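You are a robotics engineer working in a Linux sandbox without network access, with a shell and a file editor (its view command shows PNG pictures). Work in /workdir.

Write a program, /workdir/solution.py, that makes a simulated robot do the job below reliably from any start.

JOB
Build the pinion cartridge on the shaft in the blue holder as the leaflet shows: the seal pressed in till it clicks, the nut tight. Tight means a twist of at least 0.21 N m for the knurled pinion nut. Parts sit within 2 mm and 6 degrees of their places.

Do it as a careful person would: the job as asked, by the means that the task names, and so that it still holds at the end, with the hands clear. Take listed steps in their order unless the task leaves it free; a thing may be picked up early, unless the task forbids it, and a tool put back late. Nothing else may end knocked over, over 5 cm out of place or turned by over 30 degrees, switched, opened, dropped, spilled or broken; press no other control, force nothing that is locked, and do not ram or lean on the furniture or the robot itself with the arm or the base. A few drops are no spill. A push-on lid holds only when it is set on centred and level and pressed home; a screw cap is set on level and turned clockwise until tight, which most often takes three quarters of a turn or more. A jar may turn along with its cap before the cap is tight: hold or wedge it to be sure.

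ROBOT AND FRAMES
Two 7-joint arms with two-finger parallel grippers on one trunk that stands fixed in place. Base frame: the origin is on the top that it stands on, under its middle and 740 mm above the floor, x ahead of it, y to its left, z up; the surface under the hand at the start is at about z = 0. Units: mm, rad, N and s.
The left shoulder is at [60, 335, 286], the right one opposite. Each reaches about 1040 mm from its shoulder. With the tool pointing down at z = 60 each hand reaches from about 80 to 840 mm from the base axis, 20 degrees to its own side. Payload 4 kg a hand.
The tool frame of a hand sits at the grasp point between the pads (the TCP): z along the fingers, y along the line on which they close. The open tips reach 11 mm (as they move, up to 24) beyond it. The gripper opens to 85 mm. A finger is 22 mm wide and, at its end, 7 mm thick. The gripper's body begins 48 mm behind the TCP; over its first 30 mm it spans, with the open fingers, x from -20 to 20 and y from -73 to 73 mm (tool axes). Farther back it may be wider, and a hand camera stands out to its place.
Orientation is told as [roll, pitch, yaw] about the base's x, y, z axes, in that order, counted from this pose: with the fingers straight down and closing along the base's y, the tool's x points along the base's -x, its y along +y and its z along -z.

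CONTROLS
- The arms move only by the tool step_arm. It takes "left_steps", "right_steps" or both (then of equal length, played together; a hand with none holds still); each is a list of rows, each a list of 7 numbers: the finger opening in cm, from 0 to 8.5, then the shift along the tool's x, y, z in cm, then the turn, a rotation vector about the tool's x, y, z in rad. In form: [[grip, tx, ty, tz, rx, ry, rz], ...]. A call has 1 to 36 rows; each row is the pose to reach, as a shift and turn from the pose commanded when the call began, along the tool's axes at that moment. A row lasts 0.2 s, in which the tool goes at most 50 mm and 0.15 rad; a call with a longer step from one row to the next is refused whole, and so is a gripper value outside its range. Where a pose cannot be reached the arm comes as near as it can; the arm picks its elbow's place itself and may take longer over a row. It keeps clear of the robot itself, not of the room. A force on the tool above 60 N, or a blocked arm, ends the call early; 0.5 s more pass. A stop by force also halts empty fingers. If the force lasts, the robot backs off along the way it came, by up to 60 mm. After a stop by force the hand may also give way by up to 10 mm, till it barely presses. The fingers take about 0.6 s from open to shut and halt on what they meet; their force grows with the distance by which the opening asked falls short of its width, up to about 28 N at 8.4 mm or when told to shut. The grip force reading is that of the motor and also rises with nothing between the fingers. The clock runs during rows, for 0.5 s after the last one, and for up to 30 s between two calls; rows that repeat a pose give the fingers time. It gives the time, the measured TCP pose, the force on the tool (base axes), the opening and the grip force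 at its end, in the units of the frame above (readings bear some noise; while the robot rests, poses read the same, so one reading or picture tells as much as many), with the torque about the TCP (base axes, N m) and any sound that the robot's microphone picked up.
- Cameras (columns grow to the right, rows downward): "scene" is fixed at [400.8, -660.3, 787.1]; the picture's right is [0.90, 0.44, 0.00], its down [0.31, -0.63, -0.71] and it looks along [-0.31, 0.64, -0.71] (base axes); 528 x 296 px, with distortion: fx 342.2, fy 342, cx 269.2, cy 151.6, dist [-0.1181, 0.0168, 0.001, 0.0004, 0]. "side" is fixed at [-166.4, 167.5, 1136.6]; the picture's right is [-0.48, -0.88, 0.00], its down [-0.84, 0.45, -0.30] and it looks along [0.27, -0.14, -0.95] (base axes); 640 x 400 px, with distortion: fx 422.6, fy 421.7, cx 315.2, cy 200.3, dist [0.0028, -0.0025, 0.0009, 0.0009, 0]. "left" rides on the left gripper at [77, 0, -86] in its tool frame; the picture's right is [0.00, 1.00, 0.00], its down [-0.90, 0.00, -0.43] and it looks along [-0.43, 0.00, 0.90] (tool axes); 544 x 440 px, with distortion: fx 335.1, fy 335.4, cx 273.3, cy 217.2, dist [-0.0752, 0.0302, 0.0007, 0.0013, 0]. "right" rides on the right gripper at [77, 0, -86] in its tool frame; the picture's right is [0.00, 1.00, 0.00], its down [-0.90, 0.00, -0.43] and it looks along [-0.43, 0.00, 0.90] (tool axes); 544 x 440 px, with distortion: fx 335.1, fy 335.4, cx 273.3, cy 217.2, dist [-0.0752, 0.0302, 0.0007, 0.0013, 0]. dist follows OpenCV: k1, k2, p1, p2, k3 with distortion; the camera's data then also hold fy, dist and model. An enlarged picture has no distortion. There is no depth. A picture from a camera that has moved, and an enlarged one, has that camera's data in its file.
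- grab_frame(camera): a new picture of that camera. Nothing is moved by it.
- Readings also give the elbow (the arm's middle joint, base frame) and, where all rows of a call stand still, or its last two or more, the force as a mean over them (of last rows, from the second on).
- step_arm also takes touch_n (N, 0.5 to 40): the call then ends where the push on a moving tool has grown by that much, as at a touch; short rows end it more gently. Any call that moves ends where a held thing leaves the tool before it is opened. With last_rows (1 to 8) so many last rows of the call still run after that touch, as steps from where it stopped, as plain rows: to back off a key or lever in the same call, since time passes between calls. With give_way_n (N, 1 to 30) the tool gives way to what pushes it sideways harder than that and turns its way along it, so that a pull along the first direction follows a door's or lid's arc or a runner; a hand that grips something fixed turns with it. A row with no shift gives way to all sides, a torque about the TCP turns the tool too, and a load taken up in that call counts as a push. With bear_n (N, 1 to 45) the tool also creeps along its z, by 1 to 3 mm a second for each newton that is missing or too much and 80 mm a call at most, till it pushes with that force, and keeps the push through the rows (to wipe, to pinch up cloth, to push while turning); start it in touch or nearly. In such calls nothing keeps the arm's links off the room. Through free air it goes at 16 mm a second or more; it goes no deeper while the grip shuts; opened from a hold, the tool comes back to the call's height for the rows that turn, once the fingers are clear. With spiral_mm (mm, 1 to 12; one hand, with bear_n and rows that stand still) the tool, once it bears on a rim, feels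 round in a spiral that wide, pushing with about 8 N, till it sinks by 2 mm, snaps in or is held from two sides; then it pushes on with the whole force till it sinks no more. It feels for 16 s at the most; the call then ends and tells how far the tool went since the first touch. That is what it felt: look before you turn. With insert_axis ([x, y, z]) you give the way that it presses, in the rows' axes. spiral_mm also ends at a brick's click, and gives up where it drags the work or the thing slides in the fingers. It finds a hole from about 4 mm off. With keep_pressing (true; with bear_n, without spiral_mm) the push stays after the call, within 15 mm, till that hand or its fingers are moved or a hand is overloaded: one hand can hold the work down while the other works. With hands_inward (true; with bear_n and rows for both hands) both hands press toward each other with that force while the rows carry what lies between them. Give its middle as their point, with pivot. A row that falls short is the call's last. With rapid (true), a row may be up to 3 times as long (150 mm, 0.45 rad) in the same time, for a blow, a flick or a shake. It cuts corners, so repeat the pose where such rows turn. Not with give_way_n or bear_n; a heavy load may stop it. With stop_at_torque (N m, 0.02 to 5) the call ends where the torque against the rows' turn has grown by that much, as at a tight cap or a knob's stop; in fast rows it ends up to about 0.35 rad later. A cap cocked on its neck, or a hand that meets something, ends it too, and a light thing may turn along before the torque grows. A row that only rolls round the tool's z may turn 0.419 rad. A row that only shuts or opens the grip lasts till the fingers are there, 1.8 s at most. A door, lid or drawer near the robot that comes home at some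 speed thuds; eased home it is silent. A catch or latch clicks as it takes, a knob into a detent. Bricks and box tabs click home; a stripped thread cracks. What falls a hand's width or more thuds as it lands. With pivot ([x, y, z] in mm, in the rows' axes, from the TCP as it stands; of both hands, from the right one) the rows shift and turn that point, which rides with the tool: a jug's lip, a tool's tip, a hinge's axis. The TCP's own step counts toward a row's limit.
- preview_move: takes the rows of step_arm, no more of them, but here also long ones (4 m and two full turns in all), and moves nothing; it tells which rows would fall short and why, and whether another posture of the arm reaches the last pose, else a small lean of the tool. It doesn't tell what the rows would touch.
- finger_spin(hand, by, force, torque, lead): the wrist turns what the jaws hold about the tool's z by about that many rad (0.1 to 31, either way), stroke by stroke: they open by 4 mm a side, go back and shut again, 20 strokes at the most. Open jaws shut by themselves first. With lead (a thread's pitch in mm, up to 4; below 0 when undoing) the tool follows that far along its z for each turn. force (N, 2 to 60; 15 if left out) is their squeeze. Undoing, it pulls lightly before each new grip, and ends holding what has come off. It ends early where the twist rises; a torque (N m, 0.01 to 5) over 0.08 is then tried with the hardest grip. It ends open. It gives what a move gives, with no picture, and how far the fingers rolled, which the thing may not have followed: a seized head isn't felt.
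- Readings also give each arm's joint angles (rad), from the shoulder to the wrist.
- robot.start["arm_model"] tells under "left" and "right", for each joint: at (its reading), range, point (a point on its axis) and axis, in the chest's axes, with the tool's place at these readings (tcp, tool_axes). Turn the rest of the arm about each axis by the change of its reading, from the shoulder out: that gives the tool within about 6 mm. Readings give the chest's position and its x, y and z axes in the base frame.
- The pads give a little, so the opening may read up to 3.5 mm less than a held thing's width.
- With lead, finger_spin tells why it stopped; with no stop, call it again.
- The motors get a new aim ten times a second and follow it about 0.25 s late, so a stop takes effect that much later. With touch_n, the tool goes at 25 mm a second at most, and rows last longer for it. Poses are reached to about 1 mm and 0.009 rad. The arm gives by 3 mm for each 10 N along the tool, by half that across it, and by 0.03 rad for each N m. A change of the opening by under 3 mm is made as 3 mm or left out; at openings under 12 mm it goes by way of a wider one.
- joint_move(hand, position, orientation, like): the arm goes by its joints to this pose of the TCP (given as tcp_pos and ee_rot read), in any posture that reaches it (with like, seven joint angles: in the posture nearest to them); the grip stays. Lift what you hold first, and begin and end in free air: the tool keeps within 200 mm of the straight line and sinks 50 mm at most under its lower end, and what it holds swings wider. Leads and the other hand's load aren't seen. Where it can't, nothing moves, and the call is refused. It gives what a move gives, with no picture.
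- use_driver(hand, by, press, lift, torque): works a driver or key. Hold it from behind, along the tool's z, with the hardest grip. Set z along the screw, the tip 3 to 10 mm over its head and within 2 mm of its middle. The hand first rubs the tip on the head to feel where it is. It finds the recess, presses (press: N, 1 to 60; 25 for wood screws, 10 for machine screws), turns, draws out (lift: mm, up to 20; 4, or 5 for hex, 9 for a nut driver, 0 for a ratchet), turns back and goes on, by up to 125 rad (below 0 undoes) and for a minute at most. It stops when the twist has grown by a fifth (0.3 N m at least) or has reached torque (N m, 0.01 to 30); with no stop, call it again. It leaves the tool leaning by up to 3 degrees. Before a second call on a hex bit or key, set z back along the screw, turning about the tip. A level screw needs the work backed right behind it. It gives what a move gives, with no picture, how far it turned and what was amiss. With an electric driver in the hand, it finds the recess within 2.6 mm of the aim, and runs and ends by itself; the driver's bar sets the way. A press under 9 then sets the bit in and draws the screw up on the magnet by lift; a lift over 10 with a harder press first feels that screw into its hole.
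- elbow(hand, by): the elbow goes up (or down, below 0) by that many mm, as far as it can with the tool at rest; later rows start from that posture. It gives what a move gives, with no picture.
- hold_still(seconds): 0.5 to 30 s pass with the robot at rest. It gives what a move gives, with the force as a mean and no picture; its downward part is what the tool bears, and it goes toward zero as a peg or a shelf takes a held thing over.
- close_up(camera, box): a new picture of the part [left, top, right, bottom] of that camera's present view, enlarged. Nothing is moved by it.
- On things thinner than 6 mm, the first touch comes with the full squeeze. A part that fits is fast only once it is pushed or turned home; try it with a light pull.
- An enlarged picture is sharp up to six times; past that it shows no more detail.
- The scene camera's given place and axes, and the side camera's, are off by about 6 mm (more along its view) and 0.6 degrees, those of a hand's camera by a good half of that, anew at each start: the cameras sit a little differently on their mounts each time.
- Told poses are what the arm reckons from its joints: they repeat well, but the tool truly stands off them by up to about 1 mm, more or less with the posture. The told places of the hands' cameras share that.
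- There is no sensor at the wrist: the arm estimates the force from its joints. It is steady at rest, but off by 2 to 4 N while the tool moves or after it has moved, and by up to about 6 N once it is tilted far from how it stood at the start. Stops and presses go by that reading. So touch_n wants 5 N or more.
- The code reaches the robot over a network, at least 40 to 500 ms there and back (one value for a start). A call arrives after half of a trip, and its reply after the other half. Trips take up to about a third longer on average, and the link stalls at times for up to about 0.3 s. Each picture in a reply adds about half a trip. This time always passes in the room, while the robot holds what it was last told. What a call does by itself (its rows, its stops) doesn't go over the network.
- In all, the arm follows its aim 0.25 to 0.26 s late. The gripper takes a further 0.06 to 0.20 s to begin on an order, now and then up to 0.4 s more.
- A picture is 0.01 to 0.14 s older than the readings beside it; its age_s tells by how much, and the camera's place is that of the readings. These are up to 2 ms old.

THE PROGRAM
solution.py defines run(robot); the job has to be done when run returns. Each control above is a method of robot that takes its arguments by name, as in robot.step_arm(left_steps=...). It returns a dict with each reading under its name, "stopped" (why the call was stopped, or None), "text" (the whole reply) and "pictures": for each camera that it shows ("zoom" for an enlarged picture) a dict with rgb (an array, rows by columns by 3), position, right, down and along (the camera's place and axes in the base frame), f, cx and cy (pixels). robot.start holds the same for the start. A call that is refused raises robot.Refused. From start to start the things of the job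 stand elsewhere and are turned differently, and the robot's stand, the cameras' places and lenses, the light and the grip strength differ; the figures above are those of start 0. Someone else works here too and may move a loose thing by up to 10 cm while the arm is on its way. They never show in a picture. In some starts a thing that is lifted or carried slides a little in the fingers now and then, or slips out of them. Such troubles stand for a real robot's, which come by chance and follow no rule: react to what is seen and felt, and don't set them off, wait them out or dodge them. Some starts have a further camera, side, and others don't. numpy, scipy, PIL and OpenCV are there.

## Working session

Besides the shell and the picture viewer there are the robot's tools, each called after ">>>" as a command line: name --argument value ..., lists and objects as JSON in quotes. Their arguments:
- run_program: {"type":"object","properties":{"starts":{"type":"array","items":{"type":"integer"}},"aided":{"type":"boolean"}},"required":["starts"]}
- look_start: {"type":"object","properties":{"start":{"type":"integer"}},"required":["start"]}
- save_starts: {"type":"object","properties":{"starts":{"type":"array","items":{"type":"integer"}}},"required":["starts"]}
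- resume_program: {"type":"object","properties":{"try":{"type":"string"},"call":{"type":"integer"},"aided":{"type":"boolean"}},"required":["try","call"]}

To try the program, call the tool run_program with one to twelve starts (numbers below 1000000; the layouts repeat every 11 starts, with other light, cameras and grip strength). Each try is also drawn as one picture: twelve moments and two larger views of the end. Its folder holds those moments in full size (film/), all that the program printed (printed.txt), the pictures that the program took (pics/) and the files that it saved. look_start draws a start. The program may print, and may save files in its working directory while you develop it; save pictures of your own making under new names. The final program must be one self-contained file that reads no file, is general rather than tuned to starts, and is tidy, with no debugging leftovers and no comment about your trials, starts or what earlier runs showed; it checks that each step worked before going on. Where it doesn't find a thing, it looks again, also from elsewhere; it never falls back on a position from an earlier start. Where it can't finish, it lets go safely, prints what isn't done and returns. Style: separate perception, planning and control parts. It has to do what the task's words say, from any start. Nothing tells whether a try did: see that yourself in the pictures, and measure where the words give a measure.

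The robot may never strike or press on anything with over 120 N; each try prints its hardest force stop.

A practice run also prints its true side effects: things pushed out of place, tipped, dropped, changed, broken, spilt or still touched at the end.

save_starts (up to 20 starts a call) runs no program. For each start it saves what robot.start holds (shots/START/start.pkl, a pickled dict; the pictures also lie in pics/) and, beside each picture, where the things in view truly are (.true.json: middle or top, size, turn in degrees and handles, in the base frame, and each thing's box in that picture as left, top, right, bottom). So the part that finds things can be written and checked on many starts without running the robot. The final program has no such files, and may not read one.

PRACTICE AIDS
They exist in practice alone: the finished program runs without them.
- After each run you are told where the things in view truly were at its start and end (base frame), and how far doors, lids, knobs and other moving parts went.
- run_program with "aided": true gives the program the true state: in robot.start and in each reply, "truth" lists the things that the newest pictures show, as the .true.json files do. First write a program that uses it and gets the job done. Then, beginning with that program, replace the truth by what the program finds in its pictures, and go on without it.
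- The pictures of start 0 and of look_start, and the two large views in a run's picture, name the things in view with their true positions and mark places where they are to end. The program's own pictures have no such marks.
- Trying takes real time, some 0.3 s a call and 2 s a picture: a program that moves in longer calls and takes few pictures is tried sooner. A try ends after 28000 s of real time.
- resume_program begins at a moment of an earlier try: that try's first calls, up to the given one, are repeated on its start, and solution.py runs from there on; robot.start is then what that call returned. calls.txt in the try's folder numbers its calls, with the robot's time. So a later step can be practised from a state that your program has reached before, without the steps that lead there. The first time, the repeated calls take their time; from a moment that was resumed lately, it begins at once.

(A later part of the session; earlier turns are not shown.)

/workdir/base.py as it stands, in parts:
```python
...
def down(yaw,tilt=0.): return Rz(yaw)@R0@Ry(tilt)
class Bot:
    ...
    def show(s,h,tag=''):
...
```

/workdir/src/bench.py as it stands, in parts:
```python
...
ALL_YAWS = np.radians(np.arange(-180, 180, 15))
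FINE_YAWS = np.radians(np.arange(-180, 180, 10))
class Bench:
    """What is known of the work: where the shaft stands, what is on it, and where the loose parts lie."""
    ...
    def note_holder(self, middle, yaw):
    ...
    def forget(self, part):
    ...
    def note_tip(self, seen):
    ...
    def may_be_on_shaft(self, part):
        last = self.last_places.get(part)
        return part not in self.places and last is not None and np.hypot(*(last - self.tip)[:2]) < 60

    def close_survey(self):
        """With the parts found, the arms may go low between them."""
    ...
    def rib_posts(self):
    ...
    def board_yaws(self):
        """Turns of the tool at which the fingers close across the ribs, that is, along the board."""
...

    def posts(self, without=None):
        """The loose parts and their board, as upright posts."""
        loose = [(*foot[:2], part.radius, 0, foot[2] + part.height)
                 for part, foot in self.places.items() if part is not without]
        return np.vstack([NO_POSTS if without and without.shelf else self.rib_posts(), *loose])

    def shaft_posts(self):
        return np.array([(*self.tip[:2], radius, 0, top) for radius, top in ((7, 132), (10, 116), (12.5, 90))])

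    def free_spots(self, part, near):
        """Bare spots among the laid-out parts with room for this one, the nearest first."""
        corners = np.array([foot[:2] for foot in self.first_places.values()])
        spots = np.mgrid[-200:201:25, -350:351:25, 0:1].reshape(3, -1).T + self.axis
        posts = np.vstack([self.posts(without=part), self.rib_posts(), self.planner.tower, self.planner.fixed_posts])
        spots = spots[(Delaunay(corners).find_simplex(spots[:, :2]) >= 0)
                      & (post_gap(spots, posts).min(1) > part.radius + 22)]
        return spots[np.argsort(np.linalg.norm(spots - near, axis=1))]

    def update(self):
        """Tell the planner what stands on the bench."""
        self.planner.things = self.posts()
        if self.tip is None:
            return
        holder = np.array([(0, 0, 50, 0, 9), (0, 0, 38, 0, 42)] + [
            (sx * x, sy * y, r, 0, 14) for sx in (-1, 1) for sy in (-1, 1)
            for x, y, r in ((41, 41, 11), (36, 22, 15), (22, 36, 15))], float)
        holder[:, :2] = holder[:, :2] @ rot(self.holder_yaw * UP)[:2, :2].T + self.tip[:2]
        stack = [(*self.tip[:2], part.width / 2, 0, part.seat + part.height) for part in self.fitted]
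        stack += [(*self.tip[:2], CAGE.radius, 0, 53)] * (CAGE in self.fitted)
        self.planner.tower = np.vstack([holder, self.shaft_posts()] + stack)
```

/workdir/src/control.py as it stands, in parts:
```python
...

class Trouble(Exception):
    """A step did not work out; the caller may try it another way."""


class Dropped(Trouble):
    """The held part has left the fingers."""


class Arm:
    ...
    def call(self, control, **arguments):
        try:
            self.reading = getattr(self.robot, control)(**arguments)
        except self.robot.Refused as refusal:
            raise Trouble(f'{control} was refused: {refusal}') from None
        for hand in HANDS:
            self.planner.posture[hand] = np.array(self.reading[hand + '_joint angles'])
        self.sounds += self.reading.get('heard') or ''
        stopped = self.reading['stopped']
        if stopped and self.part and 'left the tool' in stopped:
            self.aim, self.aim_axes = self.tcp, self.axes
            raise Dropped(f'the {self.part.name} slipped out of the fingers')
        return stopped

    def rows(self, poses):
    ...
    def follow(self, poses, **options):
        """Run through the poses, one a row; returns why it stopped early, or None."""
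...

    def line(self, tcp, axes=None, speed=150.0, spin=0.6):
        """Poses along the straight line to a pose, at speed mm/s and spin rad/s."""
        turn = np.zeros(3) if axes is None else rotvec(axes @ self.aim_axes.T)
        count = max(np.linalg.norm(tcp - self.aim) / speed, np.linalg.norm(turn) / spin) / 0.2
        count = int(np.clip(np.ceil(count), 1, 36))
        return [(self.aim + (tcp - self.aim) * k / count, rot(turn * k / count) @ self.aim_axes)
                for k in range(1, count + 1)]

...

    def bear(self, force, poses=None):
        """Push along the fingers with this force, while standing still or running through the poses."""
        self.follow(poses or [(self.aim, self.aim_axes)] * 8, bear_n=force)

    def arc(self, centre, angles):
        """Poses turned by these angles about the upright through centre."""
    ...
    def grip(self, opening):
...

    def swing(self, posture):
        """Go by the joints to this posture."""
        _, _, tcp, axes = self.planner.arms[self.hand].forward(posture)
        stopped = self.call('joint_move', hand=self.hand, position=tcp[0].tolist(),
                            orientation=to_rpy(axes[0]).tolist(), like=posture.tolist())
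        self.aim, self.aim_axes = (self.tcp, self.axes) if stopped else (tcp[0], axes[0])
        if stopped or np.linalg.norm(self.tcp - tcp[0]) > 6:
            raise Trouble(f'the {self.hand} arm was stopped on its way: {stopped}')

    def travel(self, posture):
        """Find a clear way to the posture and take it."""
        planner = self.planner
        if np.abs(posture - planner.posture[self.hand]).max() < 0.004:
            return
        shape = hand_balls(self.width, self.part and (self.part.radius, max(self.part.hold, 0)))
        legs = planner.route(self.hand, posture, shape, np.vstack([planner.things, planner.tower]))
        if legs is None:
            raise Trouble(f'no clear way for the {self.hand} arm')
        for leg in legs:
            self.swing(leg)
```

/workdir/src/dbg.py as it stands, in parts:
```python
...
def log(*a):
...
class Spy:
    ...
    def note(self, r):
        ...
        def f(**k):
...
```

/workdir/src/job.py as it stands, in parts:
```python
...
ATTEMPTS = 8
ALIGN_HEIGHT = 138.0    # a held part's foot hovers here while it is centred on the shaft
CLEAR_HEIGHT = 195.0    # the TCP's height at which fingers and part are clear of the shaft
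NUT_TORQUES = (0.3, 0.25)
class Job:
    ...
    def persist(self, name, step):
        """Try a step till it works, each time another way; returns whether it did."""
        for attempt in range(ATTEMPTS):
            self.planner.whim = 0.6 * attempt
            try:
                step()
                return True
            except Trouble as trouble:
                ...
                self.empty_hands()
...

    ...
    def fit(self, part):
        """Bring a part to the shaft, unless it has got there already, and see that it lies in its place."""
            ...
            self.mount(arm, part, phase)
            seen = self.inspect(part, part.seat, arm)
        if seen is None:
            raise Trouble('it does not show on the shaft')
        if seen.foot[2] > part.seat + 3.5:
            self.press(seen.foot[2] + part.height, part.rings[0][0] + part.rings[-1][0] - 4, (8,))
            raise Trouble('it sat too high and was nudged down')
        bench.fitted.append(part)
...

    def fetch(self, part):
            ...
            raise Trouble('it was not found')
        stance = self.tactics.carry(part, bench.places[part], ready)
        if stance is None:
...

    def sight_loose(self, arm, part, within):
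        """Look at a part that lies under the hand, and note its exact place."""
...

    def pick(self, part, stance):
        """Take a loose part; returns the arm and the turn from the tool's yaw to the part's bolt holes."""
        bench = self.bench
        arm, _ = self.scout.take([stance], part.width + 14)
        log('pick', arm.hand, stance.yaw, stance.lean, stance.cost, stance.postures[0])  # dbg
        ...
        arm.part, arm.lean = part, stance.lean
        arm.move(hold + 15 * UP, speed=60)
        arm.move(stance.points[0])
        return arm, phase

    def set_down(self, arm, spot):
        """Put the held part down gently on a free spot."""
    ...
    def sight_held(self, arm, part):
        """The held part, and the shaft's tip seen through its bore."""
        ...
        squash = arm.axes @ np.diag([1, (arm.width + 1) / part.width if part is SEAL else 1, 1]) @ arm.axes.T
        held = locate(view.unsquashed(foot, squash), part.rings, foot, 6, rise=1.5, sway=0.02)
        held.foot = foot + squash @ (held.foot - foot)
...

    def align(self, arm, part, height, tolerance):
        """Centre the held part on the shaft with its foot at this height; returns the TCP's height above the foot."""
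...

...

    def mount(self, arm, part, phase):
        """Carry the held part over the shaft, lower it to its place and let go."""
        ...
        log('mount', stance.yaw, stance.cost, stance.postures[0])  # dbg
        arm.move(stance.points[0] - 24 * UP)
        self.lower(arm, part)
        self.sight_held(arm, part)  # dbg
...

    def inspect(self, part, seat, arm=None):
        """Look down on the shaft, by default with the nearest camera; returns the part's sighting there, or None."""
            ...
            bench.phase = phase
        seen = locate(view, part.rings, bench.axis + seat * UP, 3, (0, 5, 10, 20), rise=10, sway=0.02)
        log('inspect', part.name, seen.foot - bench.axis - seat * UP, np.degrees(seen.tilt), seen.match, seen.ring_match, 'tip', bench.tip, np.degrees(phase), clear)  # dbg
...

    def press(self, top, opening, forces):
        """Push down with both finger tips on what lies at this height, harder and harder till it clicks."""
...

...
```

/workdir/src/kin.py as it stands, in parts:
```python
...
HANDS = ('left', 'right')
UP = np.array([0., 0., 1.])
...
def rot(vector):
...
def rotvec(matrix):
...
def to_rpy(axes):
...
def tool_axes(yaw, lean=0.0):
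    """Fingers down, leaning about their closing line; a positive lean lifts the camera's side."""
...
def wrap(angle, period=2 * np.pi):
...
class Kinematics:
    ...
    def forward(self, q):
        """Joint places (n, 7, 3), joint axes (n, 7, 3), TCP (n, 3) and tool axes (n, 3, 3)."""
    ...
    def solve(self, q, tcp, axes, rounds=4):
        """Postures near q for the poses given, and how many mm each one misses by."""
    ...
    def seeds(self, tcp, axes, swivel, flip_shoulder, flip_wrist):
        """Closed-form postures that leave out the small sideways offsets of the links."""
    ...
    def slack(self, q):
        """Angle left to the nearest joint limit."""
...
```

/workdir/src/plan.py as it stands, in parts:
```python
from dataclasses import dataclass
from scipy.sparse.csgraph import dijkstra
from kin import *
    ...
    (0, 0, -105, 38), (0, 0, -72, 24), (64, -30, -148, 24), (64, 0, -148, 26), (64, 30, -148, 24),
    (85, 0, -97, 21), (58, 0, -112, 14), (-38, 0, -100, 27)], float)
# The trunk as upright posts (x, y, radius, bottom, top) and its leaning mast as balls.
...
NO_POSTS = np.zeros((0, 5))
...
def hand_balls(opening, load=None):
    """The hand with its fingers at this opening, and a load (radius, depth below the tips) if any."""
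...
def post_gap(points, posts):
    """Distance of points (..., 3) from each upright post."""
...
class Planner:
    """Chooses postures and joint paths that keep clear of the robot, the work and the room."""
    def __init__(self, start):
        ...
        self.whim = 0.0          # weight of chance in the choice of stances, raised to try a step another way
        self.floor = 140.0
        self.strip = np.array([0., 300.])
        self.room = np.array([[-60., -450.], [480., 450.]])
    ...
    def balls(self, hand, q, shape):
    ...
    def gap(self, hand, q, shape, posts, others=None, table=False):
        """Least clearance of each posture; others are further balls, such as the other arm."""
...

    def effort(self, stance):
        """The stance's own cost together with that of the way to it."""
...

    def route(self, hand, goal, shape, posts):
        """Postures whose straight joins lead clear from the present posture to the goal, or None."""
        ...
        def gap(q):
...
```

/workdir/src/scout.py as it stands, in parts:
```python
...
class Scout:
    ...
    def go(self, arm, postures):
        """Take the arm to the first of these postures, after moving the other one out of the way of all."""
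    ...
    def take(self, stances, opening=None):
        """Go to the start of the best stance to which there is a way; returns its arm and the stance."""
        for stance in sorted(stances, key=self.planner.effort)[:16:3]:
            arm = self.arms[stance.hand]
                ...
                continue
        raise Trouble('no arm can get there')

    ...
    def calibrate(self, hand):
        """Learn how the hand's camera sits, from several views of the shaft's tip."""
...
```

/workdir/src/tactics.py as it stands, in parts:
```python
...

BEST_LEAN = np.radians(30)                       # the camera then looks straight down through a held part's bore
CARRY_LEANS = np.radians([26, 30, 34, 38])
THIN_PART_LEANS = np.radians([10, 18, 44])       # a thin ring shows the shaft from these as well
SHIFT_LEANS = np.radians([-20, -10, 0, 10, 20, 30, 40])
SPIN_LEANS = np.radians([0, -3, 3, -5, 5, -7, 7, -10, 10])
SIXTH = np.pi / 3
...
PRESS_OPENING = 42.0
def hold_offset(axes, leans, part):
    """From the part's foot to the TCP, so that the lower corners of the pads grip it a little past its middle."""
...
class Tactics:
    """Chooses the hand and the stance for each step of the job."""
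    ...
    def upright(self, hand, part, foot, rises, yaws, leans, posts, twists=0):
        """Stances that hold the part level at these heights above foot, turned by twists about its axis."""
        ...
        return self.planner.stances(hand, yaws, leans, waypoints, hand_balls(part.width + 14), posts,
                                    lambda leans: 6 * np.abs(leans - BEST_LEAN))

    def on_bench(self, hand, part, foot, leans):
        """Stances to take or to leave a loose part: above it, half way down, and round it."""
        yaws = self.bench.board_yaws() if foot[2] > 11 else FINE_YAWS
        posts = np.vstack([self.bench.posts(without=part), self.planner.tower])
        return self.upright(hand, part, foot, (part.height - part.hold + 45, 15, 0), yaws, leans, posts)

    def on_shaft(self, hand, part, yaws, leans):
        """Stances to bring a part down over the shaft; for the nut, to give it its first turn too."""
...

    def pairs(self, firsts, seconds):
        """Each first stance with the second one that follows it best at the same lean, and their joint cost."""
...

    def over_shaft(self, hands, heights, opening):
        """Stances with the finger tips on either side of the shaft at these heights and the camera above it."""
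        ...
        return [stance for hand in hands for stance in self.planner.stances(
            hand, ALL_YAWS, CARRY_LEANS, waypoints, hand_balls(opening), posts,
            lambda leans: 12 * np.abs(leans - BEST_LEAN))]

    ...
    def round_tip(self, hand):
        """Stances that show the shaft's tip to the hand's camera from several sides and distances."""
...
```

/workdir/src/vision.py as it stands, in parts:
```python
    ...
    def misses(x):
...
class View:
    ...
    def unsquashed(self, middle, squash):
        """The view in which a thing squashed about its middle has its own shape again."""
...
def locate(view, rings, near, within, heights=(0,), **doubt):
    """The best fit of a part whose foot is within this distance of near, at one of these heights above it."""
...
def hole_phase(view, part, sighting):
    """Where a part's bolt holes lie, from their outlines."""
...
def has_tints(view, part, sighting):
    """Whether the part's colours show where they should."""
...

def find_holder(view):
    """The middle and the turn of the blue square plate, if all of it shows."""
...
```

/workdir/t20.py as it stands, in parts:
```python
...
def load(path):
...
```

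```bash
cd /workdir && cp -r src old/src_0640 && cat > src/parts.py <<'E'
from dataclasses import dataclass, replace


@dataclass(frozen=True, eq=False)
class Part:
    """A turned part, in mm. Rings, tints and holes are placed by their radius and their height above its foot."""
    name: str
    radius: float
    height: float
    width: float            # across the place where it is gripped
    hold: float             # height from which the pads touch it
    seat: float             # height of its foot above the bench once it is set on
    ledge: float            # height above which the finger tips have to stay on the way there
    rings: tuple            # circular edges that show from above
    tints: tuple            # colours that show from above
    holes: tuple = ()       # circle of six bolt holes, and the radius of each
    shelf: float = 0.0      # height of the rib on which it is laid out
    bite: float = 4.0       # how far the lower corners of the leaning pads reach below hold
    squeeze: float = 18.0
    leans: tuple = (30, 26, 34, 38)     # of the fingers, the best first: at 30 degrees the camera looks down the bore
    hover: float = 138.0    # height of its foot while it is centred on the shaft's tip
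    gate: float = 0.0       # height of its foot where the shaft becomes a close fit
    likeness: float = 0.55  # least score of its edges in place, where those of other parts look much the same

    def __hash__(self):
        return hash(self.name)

    def __eq__(self, other):
        return isinstance(other, Part) and self.name == other.name

    def lying_flat(self):
        """A thin part as it is taken from the bare bench: upright, with the finger tips just pressing on the bench."""
        return replace(self, hold=-1.5, bite=0.5, leans=(0,))


THIN_LEANS = (30, 26, 34, 38, 18, 44, 10)
# The large cone's taper squeezes out of leaning pads, so it is taken low down and nearly upright.
UPRIGHT_LEANS = (2, 6, 10, 13, -2, -6, -10)

SHIM = Part('brass shim', radius=19, height=1, width=38, hold=-2, seat=38, ledge=38,
            rings=((12.9, 1), (18.9, 1)), tints=((16, 1, 'brass'),),
            shelf=15, leans=THIN_LEANS, gate=70, likeness=0.33)
LARGE_CONE = Part('large bearing cone', radius=25, height=16, width=43.3, hold=4.2, seat=39, ledge=65,
                  rings=((13.54, 16), (16.58, 16), (19.4, 14)), tints=((15, 16, 'grey'), (18.4, 14, 'brass')),
                  bite=1.2, leans=UPRIGHT_LEANS, hover=121, gate=70, likeness=0.45)
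LARGE_CUP = Part('large bearing cup', radius=26, height=13, width=52, hold=6, seat=42, ledge=38,
                 rings=((19.97, 13), (25.03, 13)), tints=((22.5, 13, 'grey'),), likeness=0.6)
SLEEVE = Part('spacer sleeve', radius=16.5, height=22, width=33, hold=10, seat=55, ledge=55,
              rings=((13.68, 22), (16.2, 22)), tints=((14.8, 22, 'grey'),), likeness=0.63)
CAGE = Part('bearing cage', radius=41, height=59, width=59, hold=42, seat=44, ledge=52,
            rings=((26.2, 59), (29.4, 59)), tints=((27.8, 59, 'grey'), (24, 40, 'red')), holes=(36, 8, 3.25))
SMALL_CUP = Part('small bearing cup', radius=23.5, height=12, width=47, hold=7.5, seat=78, ledge=103,
                 rings=((20.6, 12), (22.85, 12)), tints=((21.7, 12, 'grey'),), likeness=0.47)
SMALL_CONE = Part('small bearing cone', radius=22.6, height=15.5, width=45, hold=10.5, seat=77, ledge=103,
                  rings=((11, 15.7), (22.6, 15.7)), tints=((14, 15, 'grey'),), gate=115, likeness=0.58)
SLINGER = Part('oil slinger', radius=21, height=2, width=42, hold=-1.5, seat=92.7, ledge=103,
               rings=((10.38, 2), (20.85, 2)), tints=((15.5, 2, 'grey'),),
               shelf=15, leans=THIN_LEANS, gate=115, likeness=0.45)
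SEAL = Part('oil seal', radius=28, height=13, width=56, hold=8, seat=97, ledge=103,
            rings=((20, 10), (28, 10)), tints=((24, 10, 'green'),), squeeze=13)
FLANGE = Part('drive flange', radius=28, height=25, width=56, hold=17, seat=94, ledge=105,
              rings=((10.45, 25), (27.75, 25)), tints=((15, 25, 'grey'),), holes=(22.1, 25, 3.15), likeness=0.52)
WASHER = Part('washer', radius=15, height=3, width=30, hold=-1, seat=119, ledge=119,
              rings=((7.8, 3), (14.7, 3)), tints=((11, 3, 'grey'),), shelf=15, leans=THIN_LEANS)
NUT = Part('nut', radius=16, height=16, width=32, hold=7, seat=129.5, ledge=122,
           rings=((7.26, 16), (15.1, 16)), tints=((11, 16, 'brass'),))
LEAFLET_ORDER = (SHIM, LARGE_CONE, LARGE_CUP, SLEEVE, CAGE, SMALL_CUP, SMALL_CONE, SLINGER, SEAL, FLANGE, WASHER, NUT)

SHAFT_TOP = 132.0
SHAFT_STEPS = ((7, 132), (10, 116), (12.5, 71))     # radius and top of the thread, the splines and the journal
TIP_RINGS = ((5.6, 0.0),)
SPLINE_RIDGE = (9.2, 116.0)
HOLDER_SIDE = 100.0
NUT_PITCH = 1.5
NUT_TIGHT = 121.5
E
python3 - <<'E'
def sub(f,pairs):
    t=open('src/%s.py'%f).read()
    for a,b in pairs:
        if isinstance(a,tuple):
            i=t.index(a[0]); j=t.index(a[1],i) if a[1] else len(t)
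            t=t[:i]+b+t[j:]
        else:
            assert t.count(a)==1,(f,a,t.count(a))
            t=t.replace(a,b)
    open('src/%s.py'%f,'w').write(t)
open('ed.py','w').write('''def sub(f,pairs):
    t=open('/workdir/src/%s.py'%f).read()
    for a,b in pairs:
        if isinstance(a,tuple):
            i=t.index(a[0]); j=t.index(a[1],i) if a[1] else len(t)
            t=t[:i]+b+t[j:]
        else:
            assert t.count(a)==1,(f,a,t.count(a))
            t=t.replace(a,b)
    open('/workdir/src/%s.py'%f,'w').write(t)
''')
sub('plan',[
("from dataclasses import dataclass\n","from dataclasses import dataclass, replace\n"),
("(-38, 0, -100, 27)","(-40, 0, -100, 30)"),
("        self.floor = 140.0\n","        self.missed = []         # postures to which no way was found\n        self.floor = 140.0\n"),
(("    def effort(self, stance):","    def route("),'''    def misses(self, stance):
        return sum(np.abs(stance.postures[0] - posture).max() < 0.2 for posture in self.missed)

    def effort(self, stance):
        """The stance's own cost together with that of the way to it."""
        return stance.cost + 0.35 * self.travel(stance.postures[0], self.posture[stance.hand]) + 6 * self.misses(stance)

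'''),
])
sub('bench',[
("np.hypot(*(last - self.tip)[:2]) < 60","np.hypot(*(last - self.tip)[:2]) < 30"),
(("    def posts(self, without=None):","    def free_spots"),'''    def posts(self, without=None):
        """The loose parts, as upright posts."""
        return np.array([(*foot[:2], part.radius, 0, foot[2] + part.height)
                         for part, foot in self.places.items() if part != without]).reshape(-1, 5)

    def shaft_posts(self):
        return np.array([(*self.tip[:2], radius, 0, top) for radius, top in SHAFT_STEPS])

'''),
("self.planner.things = self.posts()","self.planner.things = np.vstack([self.posts(), self.rib_posts()])"),
])
sub('tactics',[
(("BEST_LEAN = ","SHIFT_LEANS"),"LOOK_LEANS = np.radians([30, 26, 34, 38])\n"),
("SHIFT_LEANS = np.radians([-20, -10, 0, 10, 20, 30, 40])","SHIFT_LEANS = np.radians([-28, -20, -10, 0, 10, 20, 30, 40])"),
("lambda leans: 6 * np.abs(leans - BEST_LEAN))\n\n    def on_bench","lambda leans: 6 * np.abs(leans - np.radians(part.leans[0])))\n\n    def on_bench"),
(("        yaws = self.bench.board_yaws() if","        return self.upright(hand, part, foot, (part.height"),'''        on_rib = foot[2] > 11
        yaws = self.bench.board_yaws() if on_rib else FINE_YAWS
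        posts = np.vstack([self.bench.posts(without=part), self.planner.tower, NO_POSTS if on_rib else self.bench.rib_posts()])
'''),
(("    def pairs(self","    def over_shaft"),'''    def followed(self, firsts, seconds):
        """Those first stances that a second one can follow at the same lean, with the cost of that added."""
        found = []
        for first in firsts[:150]:
            matching = [second for second in seconds if second.lean == first.lean][:30]
            costs = [s.cost + 0.4 * self.planner.travel(first.postures[0], s.postures[0]) for s in matching]
            if costs:
                found.append(replace(first, cost=first.cost + min(costs)))
        return found

    def best_hand(self, options, ready):
        """From one list of stances for each hand, the one with the best stance; ready are the hands already in use."""
        return min(options, key=lambda stances: min(
            (self.planner.effort(stance) + (stance.hand not in ready) for stance in stances), default=np.inf))

    def carry(self, part, foot, ready):
        """One hand's stances to take a part from foot to the shaft."""
        leans = np.radians(part.leans)
        return self.best_hand([self.followed(self.on_bench(hand, part, foot, leans),
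                                             self.on_shaft(hand, part, ALL_YAWS, leans)) for hand in HANDS], ready)

    def shift(self, part, spot, leans, ready):
        """One hand's stances to take a part from where it lies to another spot."""
        return self.best_hand([self.followed(self.on_bench(hand, part, self.bench.places[part], leans),
                                             self.on_bench(hand, part, spot, leans)) for hand in HANDS], ready)

    def relay(self, part, ready):
        """Stances to take a part that is awkward to reach, and a spot for it that is not."""
        for spot in self.bench.free_spots(part, self.bench.places[part])[:60:3]:
            stances = self.carry(part, spot, ready) and self.shift(part, spot, SHIFT_LEANS, ready)
            if stances:
                return stances, spot
        return [], None

'''),
("hand, ALL_YAWS, CARRY_LEANS, waypoints, hand_balls(opening), posts,\n            lambda leans: 12 * np.abs(leans - BEST_LEAN))]",
 "hand, ALL_YAWS, LOOK_LEANS, waypoints, hand_balls(max(opening, PRESS_OPENING)), posts,\n            lambda leans: 12 * np.abs(leans - LOOK_LEANS[0]))]"),
])
sub('control',[
('class Dropped(Trouble):','class Refusal(Trouble):\n    """The robot did not accept a call."""\n\n\nclass Dropped(Trouble):'),
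("raise Trouble(f'{control} was refused","raise Refusal(f'{control} was refused"),
(("    def line(self","    def bear("),'''    def line(self, tcp, axes=None, speed=150.0, spin=0.6, eased=False):
        """Poses along the straight line to a pose, at speed mm/s and spin rad/s; eased, they start and end softly."""
        turn = np.zeros(3) if axes is None else rotvec(axes @ self.aim_axes.T)
        count = max(np.linalg.norm(tcp - self.aim) / speed, np.linalg.norm(turn) / spin) / 0.2
        shares = np.linspace(0, 1, int(np.clip(np.ceil(1.5 * count + 3 if eased else count), 1, 36)) + 1)[1:]
        return [(self.aim + (tcp - self.aim) * share, rot(turn * share) @ self.aim_axes)
                for share in (shares ** 2 * (3 - 2 * shares) if eased else shares)]

    def move(self, tcp, axes=None, speed=150.0, spin=0.6):
        """A straight move through free air."""
        stopped = self.follow(self.line(tcp, axes, speed, spin, eased=self.part is not None))
        if stopped or np.linalg.norm(self.tcp - tcp) > 6:
            raise Trouble(f'the {self.hand} hand did not get to its aim: {stopped}')

    def rise(self, height, speed=120.0):
        """Go straight up to this height, or as far as the arm can."""
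        for _ in range(3):
            poses = self.line(np.append(self.aim[:2], height), speed=speed, eased=self.part is not None)
            if height < self.aim[2] + 1 or not self.follow(poses):
                return

    def feel(self, tcp, speed=12.0):
        """Go slowly toward a point; returns whether something was touched on the way."""
        return self.follow(self.line(tcp, speed=speed), touch_n=TOUCH) is not None

    def wind(self, height, size):
        """Feel down to this height in small circles, so that a close fit finds its way before it catches."""
        shares, top = np.linspace(0, 1, 37)[1:], self.aim
        radii = size * np.minimum(1, 9 * np.minimum(shares, 1 - shares))
        shifts = np.stack([radii * np.cos(9 * np.pi * shares), radii * np.sin(9 * np.pi * shares), shares * (height - top[2])], 1)
        self.follow([(top + shift, self.aim_axes) for shift in shifts], touch_n=TOUCH)

'''),
("class Trouble(Exception):","TOUCH = 6.0\n\n\nclass Trouble(Exception):"),
(("    def swing(self","    def travel("),'''    def glide(self, posture):
        """Take the tool in rows along the path that it has when the joints go straight to this posture."""
        start = self.planner.posture[self.hand]
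        path = np.linspace(start, posture, int(np.abs(posture - start).sum() / 0.045) + 2)
        poses = list(zip(*self.planner.arms[self.hand].forward(path)[2:]))
        for first in range(0, len(poses), 36):
            if self.follow(poses[first:first + 36]) or np.linalg.norm(self.tcp - poses[:first + 36][-1][0]) > 6:
                raise Trouble(f'the {self.hand} arm fell short on its way')

    def swing(self, posture):
        """Go by the joints to this posture; close by the robot's own body, where that is refused, go in rows."""
        _, _, tcp, axes = self.planner.arms[self.hand].forward(posture)
        try:
            stopped = self.call('joint_move', hand=self.hand, position=tcp[0].tolist(),
                                orientation=to_rpy(axes[0]).tolist(), like=posture.tolist())
        except Refusal:
            if (posture * self.planner.posture[self.hand])[1::4].min() < 0.03:
                raise
            return self.glide(posture)
        self.aim, self.aim_axes = (self.tcp, self.axes) if stopped else (tcp[0], axes[0])
        if stopped or np.linalg.norm(self.tcp - tcp[0]) > 6:
            raise Trouble(f'the {self.hand} arm was stopped on its way: {stopped}')

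'''),
])
sub('scout',[
(("        for stance in sorted(stances, key=self.planner.effort)","        raise Trouble('no arm can"),'''        for _ in range(min(len(stances), 5)):
            stance = min(stances, key=self.planner.effort)
            arm = self.arms[stance.hand]
            try:
                arm.grip(opening or arm.opening)
                self.go(arm, stance.postures)
                return arm, stance
            except Dropped:
                raise
            except Trouble:
                log('take failed', sys.exc_info()[1], stance.postures[0])  # dbg
                self.planner.missed.append(stance.postures[0])
'''),
])
sub('job',[
(("ALIGN_HEIGHT = ","CLEAR_HEIGHT"),""),
("        for attempt in range(ATTEMPTS):\n","        self.planner.missed.clear()\n        for attempt in range(ATTEMPTS):\n"),
("            seen = self.inspect(part, part.seat, arm)\n","            seen = self.inspect(part, part.seat, arm if abs(arm.lean - LOOK_LEANS[0]) < 0.16 else None)\n"),
("            self.press(seen.foot[2] + part.height, part.rings[0][0] + part.rings[-1][0] - 4, (8,))\n","            self.press(seen.foot[2] + part.height, max(part.rings[0][0] + part.rings[-1][0] - 4, 27), (8,))\n"),
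(("        stance = self.tactics.carry(part","    def sight_loose"),'''        if bench.places[part][2] < part.shelf - 7:
            flat, rib = part.lying_flat(), bench.first_places[part]
            self.set_down(self.pick(flat, self.tactics.shift(flat, rib, np.radians([0, 5, -5, 10]), ready))[0], rib)
        stances = self.tactics.carry(part, bench.places[part], ready)
        if all(map(self.planner.misses, stances)):
            stances, spot = self.tactics.relay(part, ready)
            log('RELAY', spot)  # dbg
            self.set_down(self.pick(part, stances)[0], spot)
            stances = self.tactics.carry(part, spot, ready)
        if stances and stances[0].hand not in ready:
            self.scout.calibrate(stances[0].hand)
        return self.pick(part, stances)

'''),
("    def pick(self, part, stance):","    def pick(self, part, stances):"),
("arm, _ = self.scout.take([stance], part.width + 14)","arm, stance = self.scout.take(stances, part.width + 14)"),
("        arm.move(hold + 15 * UP, speed=60)\n        arm.move(stance.points[0])\n","        arm.move(hold + 15 * UP, speed=30)\n        arm.move(stance.points[0], speed=80)\n"),
("held = locate(view.unsquashed(foot, squash), part.rings, foot, 6, rise=1.5, sway=0.02)","held = locate(view.unsquashed(foot, squash), part.rings, foot, 6, (0, -4), rise=2.5, sway=0.02)"),
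(("    def align(self","    def mount("),'''    def align(self, arm, part, height, least_match):
        """Centre the held part on the shaft with its foot at this height; returns its last sighting."""
        bench = self.bench
        for count in range(7):
            view, held, tip = self.sight_held(arm, part)
            if held.match < least_match:
                raise Trouble('it does not sit in the fingers as it should')
            bench.note_tip(tip)
            miss = (bench.tip - held.foot) * [1, 1, 0]
            turn = wrap(bench.phase - hole_phase(view, part, held)[0], SIXTH) if part is FLANGE else 0.0
            log('miss', miss, np.degrees(turn))  # dbg
            centred = max(np.linalg.norm(miss), 13 * abs(turn)) < (0.25 if part.gate else 0.4) + 0.06 * count
            if centred and tip.match > 0.45 and held.foot[2] < height + 6:
                return held
            (aim, axes), = arm.arc(held.foot, [turn])
            aim = aim + 0.75 * miss + (height - held.foot[2]) * UP
            # Each correction ends with the same short descent, so that the joints' play is taken up as on the way down.
            arm.follow(arm.line(aim + 6 * UP, axes, speed=40, eased=True) + [(aim + rise * UP, axes) for rise in (3, 0)])
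        raise Trouble('it could not be centred on the shaft')

    def lower(self, arm, part):
        """Feel the held part down the shaft; where it catches, centre it anew and ease it past."""
        lowest = max(part.seat - 2, part.ledge + 1.5 + part.bite - part.hold)
        height, least_match = part.hover, 0.45
        for count in range(4):
            held = self.align(arm, part, height, least_match)
            above, least_match = arm.tcp[2] - held.foot[2], max(least_match, held.match - 0.2)
            if part.gate:
                arm.feel(np.append(arm.aim[:2], min(part.gate + 2.5 + above, arm.aim[2])))
                arm.wind(part.gate - 2.5 + above, 0.8)
                log('wound', arm.tcp[2] - above, arm.force)  # dbg
            for stir in (0, 0.6, 1.2)[:count + 1]:
                if stir:
                    arm.stir(self.bench.axis, stir)
                arm.feel(np.append(arm.aim[:2], lowest + above))
                caught = arm.tcp[2] - above
                log('down', caught, 'wanted', lowest, arm.force)  # dbg
                if caught < max(lowest, part.seat) + 2.5:
                    return
            height = caught + 3 if caught > 110 else part.hover
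            arm.rise(height + above, speed=40)
        raise Trouble('it does not go down the shaft')

'''),
("        arm.move(stance.points[0] - 24 * UP)\n","        arm.move(stance.points[0] - 24 * UP, speed=80)\n"),
(("        seen = locate(view, part.rings, bench.axis + seat * UP, 3,","    def press(self"),'''        seen = sight_on_shaft(view, part, bench.axis + seat * UP)
        log('inspect', part.name, seen and (seen.foot - bench.axis - seat * UP), seen and seen.score, 'tip', bench.tip, np.degrees(phase), clear)  # dbg
        arm.rise(CLEAR_HEIGHT)
        return seen

'''),
])
sub('vision',[
("def find_holder(view):",'''def sight_on_shaft(view, part, seat):
    """The part as it lies on its seat or, failing that, hangs higher on the shaft; None where it does not show."""
    for rises, least in (((0,), part.likeness), ((6, 12, 18, 24, 30), 0.6)):
        fits = [locate(view, part.rings, seat + rise * UP, 1.5, rise=2.5, sway=0.01) for rise in rises]
        log('on shaft', [(round(f.score, 2), np.round(f.foot - seat, 1).tolist()) for f in fits])  # dbg
        fits = [fit for fit in fits if fit.score > least and np.hypot(*(fit.foot - seat)[:2]) < 1.8
                and fit.foot[2] > seat[2] - 3.2 and has_tints(view, part, fit)]
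        if fits:
            return max(fits, key=lambda fit: fit.score)
    return None


def find_holder(view):'''),
])
E
grep -n "bench.posts\|BEST_LEAN\|CARRY_LEANS" src/*.py | grep -v exp; cat fake2.py | head -50
```

```text
src/tactics.py:40:        posts = np.vstack([self.bench.posts(without=part), self.planner.tower, NO_POSTS if on_rib else self.bench.rib_posts()])
src/tactics.py:46:        posts = np.vstack([self.bench.posts(without=part), self.bench.shaft_posts()])
src/tactics.py:90:        posts = np.vstack([self.bench.posts(), self.bench.shaft_posts()])
src/tactics.py:104:                hand, ALL_YAWS, SPIN_LEANS, waypoints, hand_balls(NUT.width + 16), self.bench.posts(),
"""Kinematic dry run with perception patched out."""
import sys, os, types, numpy as np, time
from fake import *
L=int(sys.argv[1]); r=Fake(L); T={t['name']:t for t in r.start['truth']}; os.makedirs('/tmp/fake',exist_ok=True); os.chdir('/tmp/fake'); os.system('rm -f *.pkl log.txt')
m=types.ModuleType('solution'); sys.modules['solution']=m; exec(compile(open('/workdir/solution.py').read(),'solution.py','exec'),m.__dict__)
m.locate=lambda view,rings,near,*a,**k: m.Sighting(np.array(near,float),np.zeros(2),1.0,np.ones(len(rings)))
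m.holds=lambda *a: True
m.hole_phase=lambda *a:(0.0,1)
m.spline_phase=lambda *a:(0.0,1)
def search(self,parts,views=0):
    b=self.bench
    if b.tip is None:
        b.note_holder(np.array(T['pinion shaft']['centre'][:2]),0.)
    for p in parts:
        if p not in b.places: b.note(p,np.array(T[m.NAMES[p]]['centre'][:2]+[p.shelf],float))
m.Scout.search=search
Fake.finger_spin=lambda s,**k: dict(s.r,stopped='twist',**{'fingers rolled':0.1})
old=Fake.step_arm
Fake.step_arm=lambda s,**k: dict(old(s,**k),heard='snap')
m.run(r)
```

```bash
cd /workdir && python3 - <<'E'
from ed import sub
sub('job',[
("        if stances and stances[0].hand not in ready:\n            self.scout.calibrate(stances[0].hand)\n",""),
("        arm, stance = self.scout.take(stances, part.width + 14)\n","        if stances and stances[0].hand not in self.scout.mounts:\n            self.scout.calibrate(stances[0].hand)\n        arm, stance = self.scout.take(stances, part.width + 14)\n"),
("        if np.linalg.norm(bench.places[part] + offset - hold) > 2.5:","        if np.linalg.norm(bench.places[part] + offset - hold) > (2.5 if arm.hand in self.scout.mounts else 4):"),
])
sub('scout',[
('''        """Learn how the hand's camera sits, from several views of the shaft's tip."""
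        arm, stance = self.take(self.tactics.round_tip(hand), 85)
''','''        """Learn how the hand's camera sits, from several views of the shaft's tip, if that is within its reach."""
        stances = self.tactics.round_tip(hand)
        if not stances:
            return
        arm, stance = self.take(stances, 85)
'''),
])
E
ls shots; cat > t22.py <<'E'
import sys,pickle,time,json,glob; sys.path.insert(0,'src')
from tactics import *
NAMES = dict(zip(LEAFLET_ORDER, ['brass depth shim', 'large bearing cone', 'large bearing cup', 'black spacer sleeve', 'red bearing cage', 'small bearing cup', 'small bearing cone', 'black oil slinger', 'green oil seal', 'splined drive flange', 'pinion washer', 'knurled pinion nut']))
SH={0:(180,-30),1:(180,-430),2:(120,-20),3:(170,30),4:(180,-330),5:(120,30),6:(120,30),8:(120,30),7:(170,-20),10:(170,-20)}
def setup(L):
    T={}
    for s in (L,L+11,L+22):
        for f in glob.glob(f'shots/{s}/pics/*.true.json'):
            for t in json.load(open(f))['things']: T.setdefault(t['name'],t)
    pl=Planner(pickle.load(open(f'shots/{L}/start.pkl','rb'))); b=Bench(pl); t=Tactics(pl,b)
    b.note_holder(np.array(T['pinion shaft']['centre'][:2] if 'pinion shaft' in T else SH[L],float),0.)
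    for p,n in NAMES.items():
        if n in T: b.note(p,np.append(T[n]['centre'][:2],p.shelf))
    b.close_survey()
    return pl,b,t
if __name__=='__main__':
  for L in range(11):
    pl,b,t=setup(L); out=[]; t0=time.time()
    for p in LEAFLET_ORDER:
        if p not in b.places: out.append('?'); continue
        st=t.carry(p,b.places[p],{'left'}); tag=''
        if not st:
            st,spot=t.relay(p,{'left'}); tag='R' if st else 'NONE'
            if st:
                s=min(t.carry(p,spot,{'left'}),key=pl.effort); tag+='(%s%d)'%(s.hand[0],round(np.degrees(s.lean)))
        if st:
            s=min(st,key=pl.effort); tag+='%s%d:%.1f'%(s.hand[0],round(np.degrees(s.lean)),s.cost)
        out.append(tag); b.forget(p); b.fitted.append(p); b.update()
    print(L,b.tip[:2],*out,'%.0fs'%(time.time()-t0))
E
python3 t22.py
```

```text
0
1
10
11
12
13
14
15
16
17
18
19
2
20
21
3
4
5
6
7
8
9
0 [180. -30.] r30:2.6 l2:3.0 l30:1.1 r30:1.0 l30:0.1 l30:1.3 l30:0.2 r30:1.2 l30:1.0 l30:0.2 r30:0.5 l30:0.3 19s
1 [ 180. -430.] l30:2.5 NONE l30:0.7 l30:1.2 l30:0.2 r30:1.2 r30:0.8 l30:0.4 r30:1.1 r30:0.8 ? r30:0.9 32s
2 [120. -20.] l30:2.5 l2:2.0 l30:0.5 l30:1.0 l30:0.1 r30:0.4 l30:1.1 l30:1.8 l30:0.7 r30:0.1 l30:0.5 l30:0.3 20s
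3 [170.  30.] l30:2.4 l2:2.1 l30:0.9 l30:1.6 l30:0.2 r30:0.6 l30:0.8 l30:1.4 l30:0.9 r30:0.2 l30:0.5 l30:0.8 18s
4 [ 180. -330.] l30:2.0 l2:2.7 l30:0.7 l30:1.2 l30:0.2 l30:1.2 r30:1.9 l30:1.2 r34:3.4 l30:1.0 l30:0.5 r30:2.0 14s
5 [120.  30.] l30:2.0 l2:2.2 l30:1.8 l30:1.0 l30:0.2 l30:0.7 r30:0.2 l30:1.2 l30:0.6 r30:0.1 l30:0.5 r30:0.3 17s
6 [120.  30.] l30:2.6 l2:2.2 l30:0.6 l30:2.5 l30:0.1 l30:0.1 l30:1.6 l30:1.9 l30:0.7 l30:0.9 l30:0.6 r30:0.6 19s
7 [170. -20.] l30:2.2 l2:2.0 l30:0.6 l30:1.1 l30:0.1 r30:0.6 r30:0.5 l30:1.2 l30:0.1 l30:1.1 l30:0.6 l30:1.1 18s
8 [120.  30.] l30:2.5 l2:2.2 l30:0.6 l30:1.1 l30:0.1 l30:0.7 l30:1.4 l30:1.3 l30:0.1 r30:0.2 l30:0.8 l30:0.4 19sTraceback (most recent call last):
  File "/workdir/t22.py", line 18, in <module>
    pl,b,t=setup(L); out=[]; t0=time.time()
           ~~~~~^^^
  File "/workdir/t22.py", line 11, in setup
    b.note_holder(np.array(T['pinion shaft']['centre'][:2] if 'pinion shaft' in T else SH[L],float),0.)
                                                                                       ~~^^^
KeyError: 9
```

```bash
cd /workdir && sed -i 's/SH={/SH={9:(170,30),/' t22.py && python3 - <<'E'
from t22 import *
pl,b,t=setup(1); p=LARGE_CONE; b.forget(SHIM)
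for h in HANDS:
    for l in (-28,-20,-16,-13,-10,-6,-2,2,6,10,13,16,20,30,40):
        s=t.on_shaft(h,p,ALL_YAWS,np.radians([l])); s2=t.on_bench(h,p,b.places[p],np.radians([l]))
        if s or s2: print(h,l,'shaft',len(s),s and round(s[0].cost,1),'bench',len(s2),s2 and round(s2[0].cost,1))
sp=b.free_spots(p,b.places[p]); print(len(sp),sp[:60:3,:2].tolist())
E
```

```text
left -28 shaft 66 3.6 bench 0 []
left -20 shaft 47 3.9 bench 0 []
left -16 shaft 31 4.8 bench 0 []
left 13 shaft 2 6.7 bench 0 []
left 16 shaft 44 4.0 bench 0 []
left 20 shaft 47 3.2 bench 0 []
left 30 shaft 68 3.2 bench 0 []
left 40 shaft 63 4.2 bench 0 []
right -28 shaft 131 3.8 bench 0 []
right -20 shaft 89 4.9 bench 0 []
right -16 shaft 43 5.3 bench 0 []
right -13 shaft 14 5.5 bench 0 []
right 13 shaft 14 5.1 bench 0 []
right 16 shaft 41 4.9 bench 0 []
right 20 shaft 86 4.5 bench 0 []
right 30 shaft 138 3.6 bench 0 []
right 40 shaft 156 4.7 bench 0 []
30 [[155.0, -330.0], [155.0, -255.0], [155.0, -230.0], [105.0, -230.0], [130.0, -205.0], [155.0, -155.0], [155.0, -130.0], [155.0, -580.0], [155.0, -105.0], [180.0, -605.0]]
```

```bash
cd /workdir && cat > t23.py <<'E'
from t22 import *
def why(pl,b,part,foot,hand,leans,yaws,rises):
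    kin=pl.arms[hand]; shape=hand_balls(part.width+14)
    groups=dict(col=pl.fixed_posts,tower=pl.tower,loose=b.posts(without=part),rib=b.rib_posts())
    for lean in leans:
      for yaw in yaws:
        axes=tool_axes(np.radians(yaw),np.radians(lean)); tcp=foot+hold_offset(axes,np.radians(lean),part)+np.array(rises)[:,None]*UP
        n=len(rises)
        q=kin.seeds(tcp,np.array([axes]*n),np.zeros(n),np.zeros(n),np.zeros(n)); q,miss=kin.solve(q,tcp,axes,8)
        if miss.max()>0.5: continue
        c,r=pl.balls(hand,q,shape); out=[]
        for k,P in groups.items():
            g=post_gap(c[:,7:],P)-r[7:,None]; i=np.unravel_index(g.argmin(),g.shape); out.append((round(g.min()),k,int(i[1]+7),int(i[2])))
        tot=pl.gap(hand,q,shape,np.vstack(list(groups.values()))).min()
        if tot>-6: print(hand,lean,yaw,'gap',round(tot),'slack',kin.slack(q).min().round(2),'q4',q[:,3].min().round(2),sorted(out)[:2])
if __name__=='__main__':
    pl,b,t=setup(1); p=LARGE_CONE; b.forget(SHIM)
    for h in HANDS: why(pl,b,p,b.places[p],h,(-36,-28,-20,-16,20,28,36),range(-180,180,10),(57,15,0))
E
python3 t23.py
```

```text
left -36 -120 gap -3 slack 1.04 q4 1.48 [(-3, 'col', 32, 6), (1, 'loose', 22, 2)]
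left -20 -180 gap -5 slack 0.49 q4 0.53 [(-5, 'tower', 26, 1), (7, 'col', 24, 6)]
left -20 -170 gap -6 slack 0.66 q4 0.7 [(-6, 'tower', 26, 1), (7, 'col', 24, 6)]
left -20 -160 gap -5 slack 0.8 q4 0.83 [(-5, 'tower', 26, 1), (7, 'col', 24, 6)]
left -20 -150 gap -3 slack 0.92 q4 0.95 [(-3, 'tower', 29, 7), (7, 'col', 35, 6)]
left -20 -140 gap -3 slack 1.02 q4 1.05 [(-3, 'tower', 29, 7), (3, 'col', 32, 6)]
left -20 -130 gap -5 slack 1.08 q4 1.14 [(-5, 'col', 32, 6), (-1, 'tower', 29, 7)]
left -16 -180 gap -4 slack 0.54 q4 0.58 [(-4, 'tower', 30, 5), (-1, 'col', 24, 6)]
left -16 -170 gap -6 slack 0.67 q4 0.7 [(-6, 'tower', 30, 7), (0, 'col', 24, 6)]
left -16 -160 gap -5 slack 0.78 q4 0.81 [(-5, 'tower', 26, 1), (1, 'col', 24, 6)]
left -16 -150 gap -4 slack 0.88 q4 0.91 [(-4, 'tower', 29, 7), (2, 'col', 24, 6)]
left -16 -140 gap -4 slack 0.96 q4 0.99 [(-4, 'tower', 29, 7), (0, 'col', 32, 6)]
left 28 20 gap -5 slack 0.81 q4 0.86 [(-5, 'tower', 32, 1), (-2, 'col', 22, 6)]
left 28 30 gap -1 slack 0.97 q4 1.01 [(-1, 'tower', 36, 7), (1, 'col', 22, 6)]
left 28 40 gap -1 slack 1.11 q4 1.15 [(-1, 'tower', 36, 7), (4, 'col', 30, 6)]
left 28 50 gap 0 slack 1.19 q4 1.26 [(0, 'col', 26, 6), (0, 'tower', 36, 7)]
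left 36 20 gap -5 slack 0.78 q4 0.86 [(-5, 'tower', 32, 1), (-4, 'loose', 24, 2)]
left 36 30 gap -4 slack 0.97 q4 1.06 [(-4, 'loose', 24, 2), (0, 'tower', 35, 7)]
left 36 40 gap -4 slack 1.13 q4 1.22 [(-4, 'loose', 24, 2), (0, 'tower', 36, 7)]
left 36 50 gap -4 slack 1.16 q4 1.36 [(-4, 'loose', 24, 2), (3, 'col', 30, 6)]
left 36 60 gap -3 slack 1.04 q4 1.48 [(-3, 'col', 26, 6), (2, 'loose', 24, 2)]
right -36 -120 gap -3 slack -0.04 q4 2.55 [(-3, 'col', 32, 6), (1, 'loose', 22, 2)]
right -36 150 gap -5 slack 0.09 q4 2.42 [(-5, 'tower', 26, 1), (11, 'loose', 31, 2)]
right -28 140 gap -3 slack -0.04 q4 2.54 [(-3, 'tower', 16, 14), (15, 'col', 29, 6)]
right -28 150 gap -3 slack -0.03 q4 2.53 [(-3, 'tower', 30, 5), (16, 'loose', 31, 2)]
right -20 -180 gap -5 slack -0.16 q4 2.63 [(-5, 'tower', 26, 1), (7, 'col', 24, 6)]
right -20 -170 gap -6 slack -0.16 q4 2.64 [(-6, 'tower', 26, 1), (7, 'col', 24, 6)]
right -20 -160 gap -5 slack -0.18 q4 2.65 [(-5, 'tower', 26, 1), (7, 'col', 24, 6)]
right -20 -150 gap -3 slack -0.19 q4 2.66 [(-3, 'tower', 29, 7), (7, 'col', 35, 6)]
right -20 -140 gap -3 slack -0.22 q4 2.68 [(-3, 'tower', 29, 7), (3, 'col', 32, 6)]
right -20 -130 gap -5 slack -0.24 q4 2.71 [(-5, 'col', 32, 6), (-1, 'tower', 29, 7)]
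right -20 130 gap -1 slack -0.19 q4 2.66 [(-1, 'tower', 21, 14), (8, 'col', 24, 6)]
right -20 140 gap 2 slack -0.17 q4 2.64 [(2, 'tower', 30, 5), (7, 'col', 24, 6)]
right -20 150 gap -3 slack -0.16 q4 2.63 [(-3, 'tower', 30, 5), (7, 'col', 24, 6)]
right -16 -180 gap -4 slack -0.22 q4 2.68 [(-4, 'tower', 30, 5), (-1, 'col', 24, 6)]
right -16 -170 gap -6 slack -0.23 q4 2.69 [(-6, 'tower', 30, 7), (0, 'col', 24, 6)]
right -16 -160 gap -5 slack -0.24 q4 2.7 [(-5, 'tower', 26, 1), (1, 'col', 24, 6)]
right -16 -150 gap -4 slack -0.26 q4 2.71 [(-4, 'tower', 29, 7), (2, 'col', 24, 6)]
right -16 -140 gap -4 slack -0.28 q4 2.73 [(-4, 'tower', 29, 7), (0, 'col', 32, 6)]
right -16 130 gap -2 slack -0.25 q4 2.71 [(-2, 'tower', 21, 14), (1, 'col', 24, 6)]
right -16 140 gap 0 slack -0.24 q4 2.7 [(0, 'col', 24, 6), (2, 'tower', 30, 5)]
right -16 150 gap -3 slack -0.23 q4 2.69 [(-3, 'tower', 30, 5), (-1, 'col', 24, 6)]
right 28 -40 gap -3 slack -0.07 q4 2.54 [(-3, 'col', 22, 6), (-3, 'tower', 16, 14)]
right 28 -30 gap -6 slack -0.08 q4 2.53 [(-6, 'col', 22, 6), (-3, 'tower', 35, 5)]
right 28 20 gap -5 slack -0.07 q4 2.55 [(-5, 'tower', 32, 1), (-2, 'col', 22, 6)]
right 28 30 gap -1 slack -0.07 q4 2.56 [(-1, 'tower', 36, 7), (1, 'col', 22, 6)]
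right 28 40 gap -1 slack -0.09 q4 2.59 [(-1, 'tower', 36, 7), (4, 'col', 30, 6)]
right 28 50 gap 0 slack -0.12 q4 2.61 [(0, 'col', 26, 6), (0, 'tower', 36, 7)]
right 36 -30 gap -5 slack -0.09 q4 2.42 [(-5, 'tower', 32, 1), (11, 'loose', 25, 2)]
right 36 20 gap -5 slack -0.08 q4 2.44 [(-5, 'tower', 32, 1), (-4, 'loose', 24, 2)]
right 36 30 gap -4 slack -0.07 q4 2.46 [(-4, 'loose', 24, 2), (0, 'tower', 35, 7)]
right 36 40 gap -4 slack -0.06 q4 2.49 [(-4, 'loose', 24, 2), (0, 'tower', 36, 7)]
right 36 50 gap -4 slack -0.04 q4 2.52 [(-4, 'loose', 24, 2), (3, 'col', 30, 6)]
right 36 60 gap -3 slack -0.05 q4 2.55 [(-3, 'col', 26, 6), (2, 'loose', 24, 2)]
```

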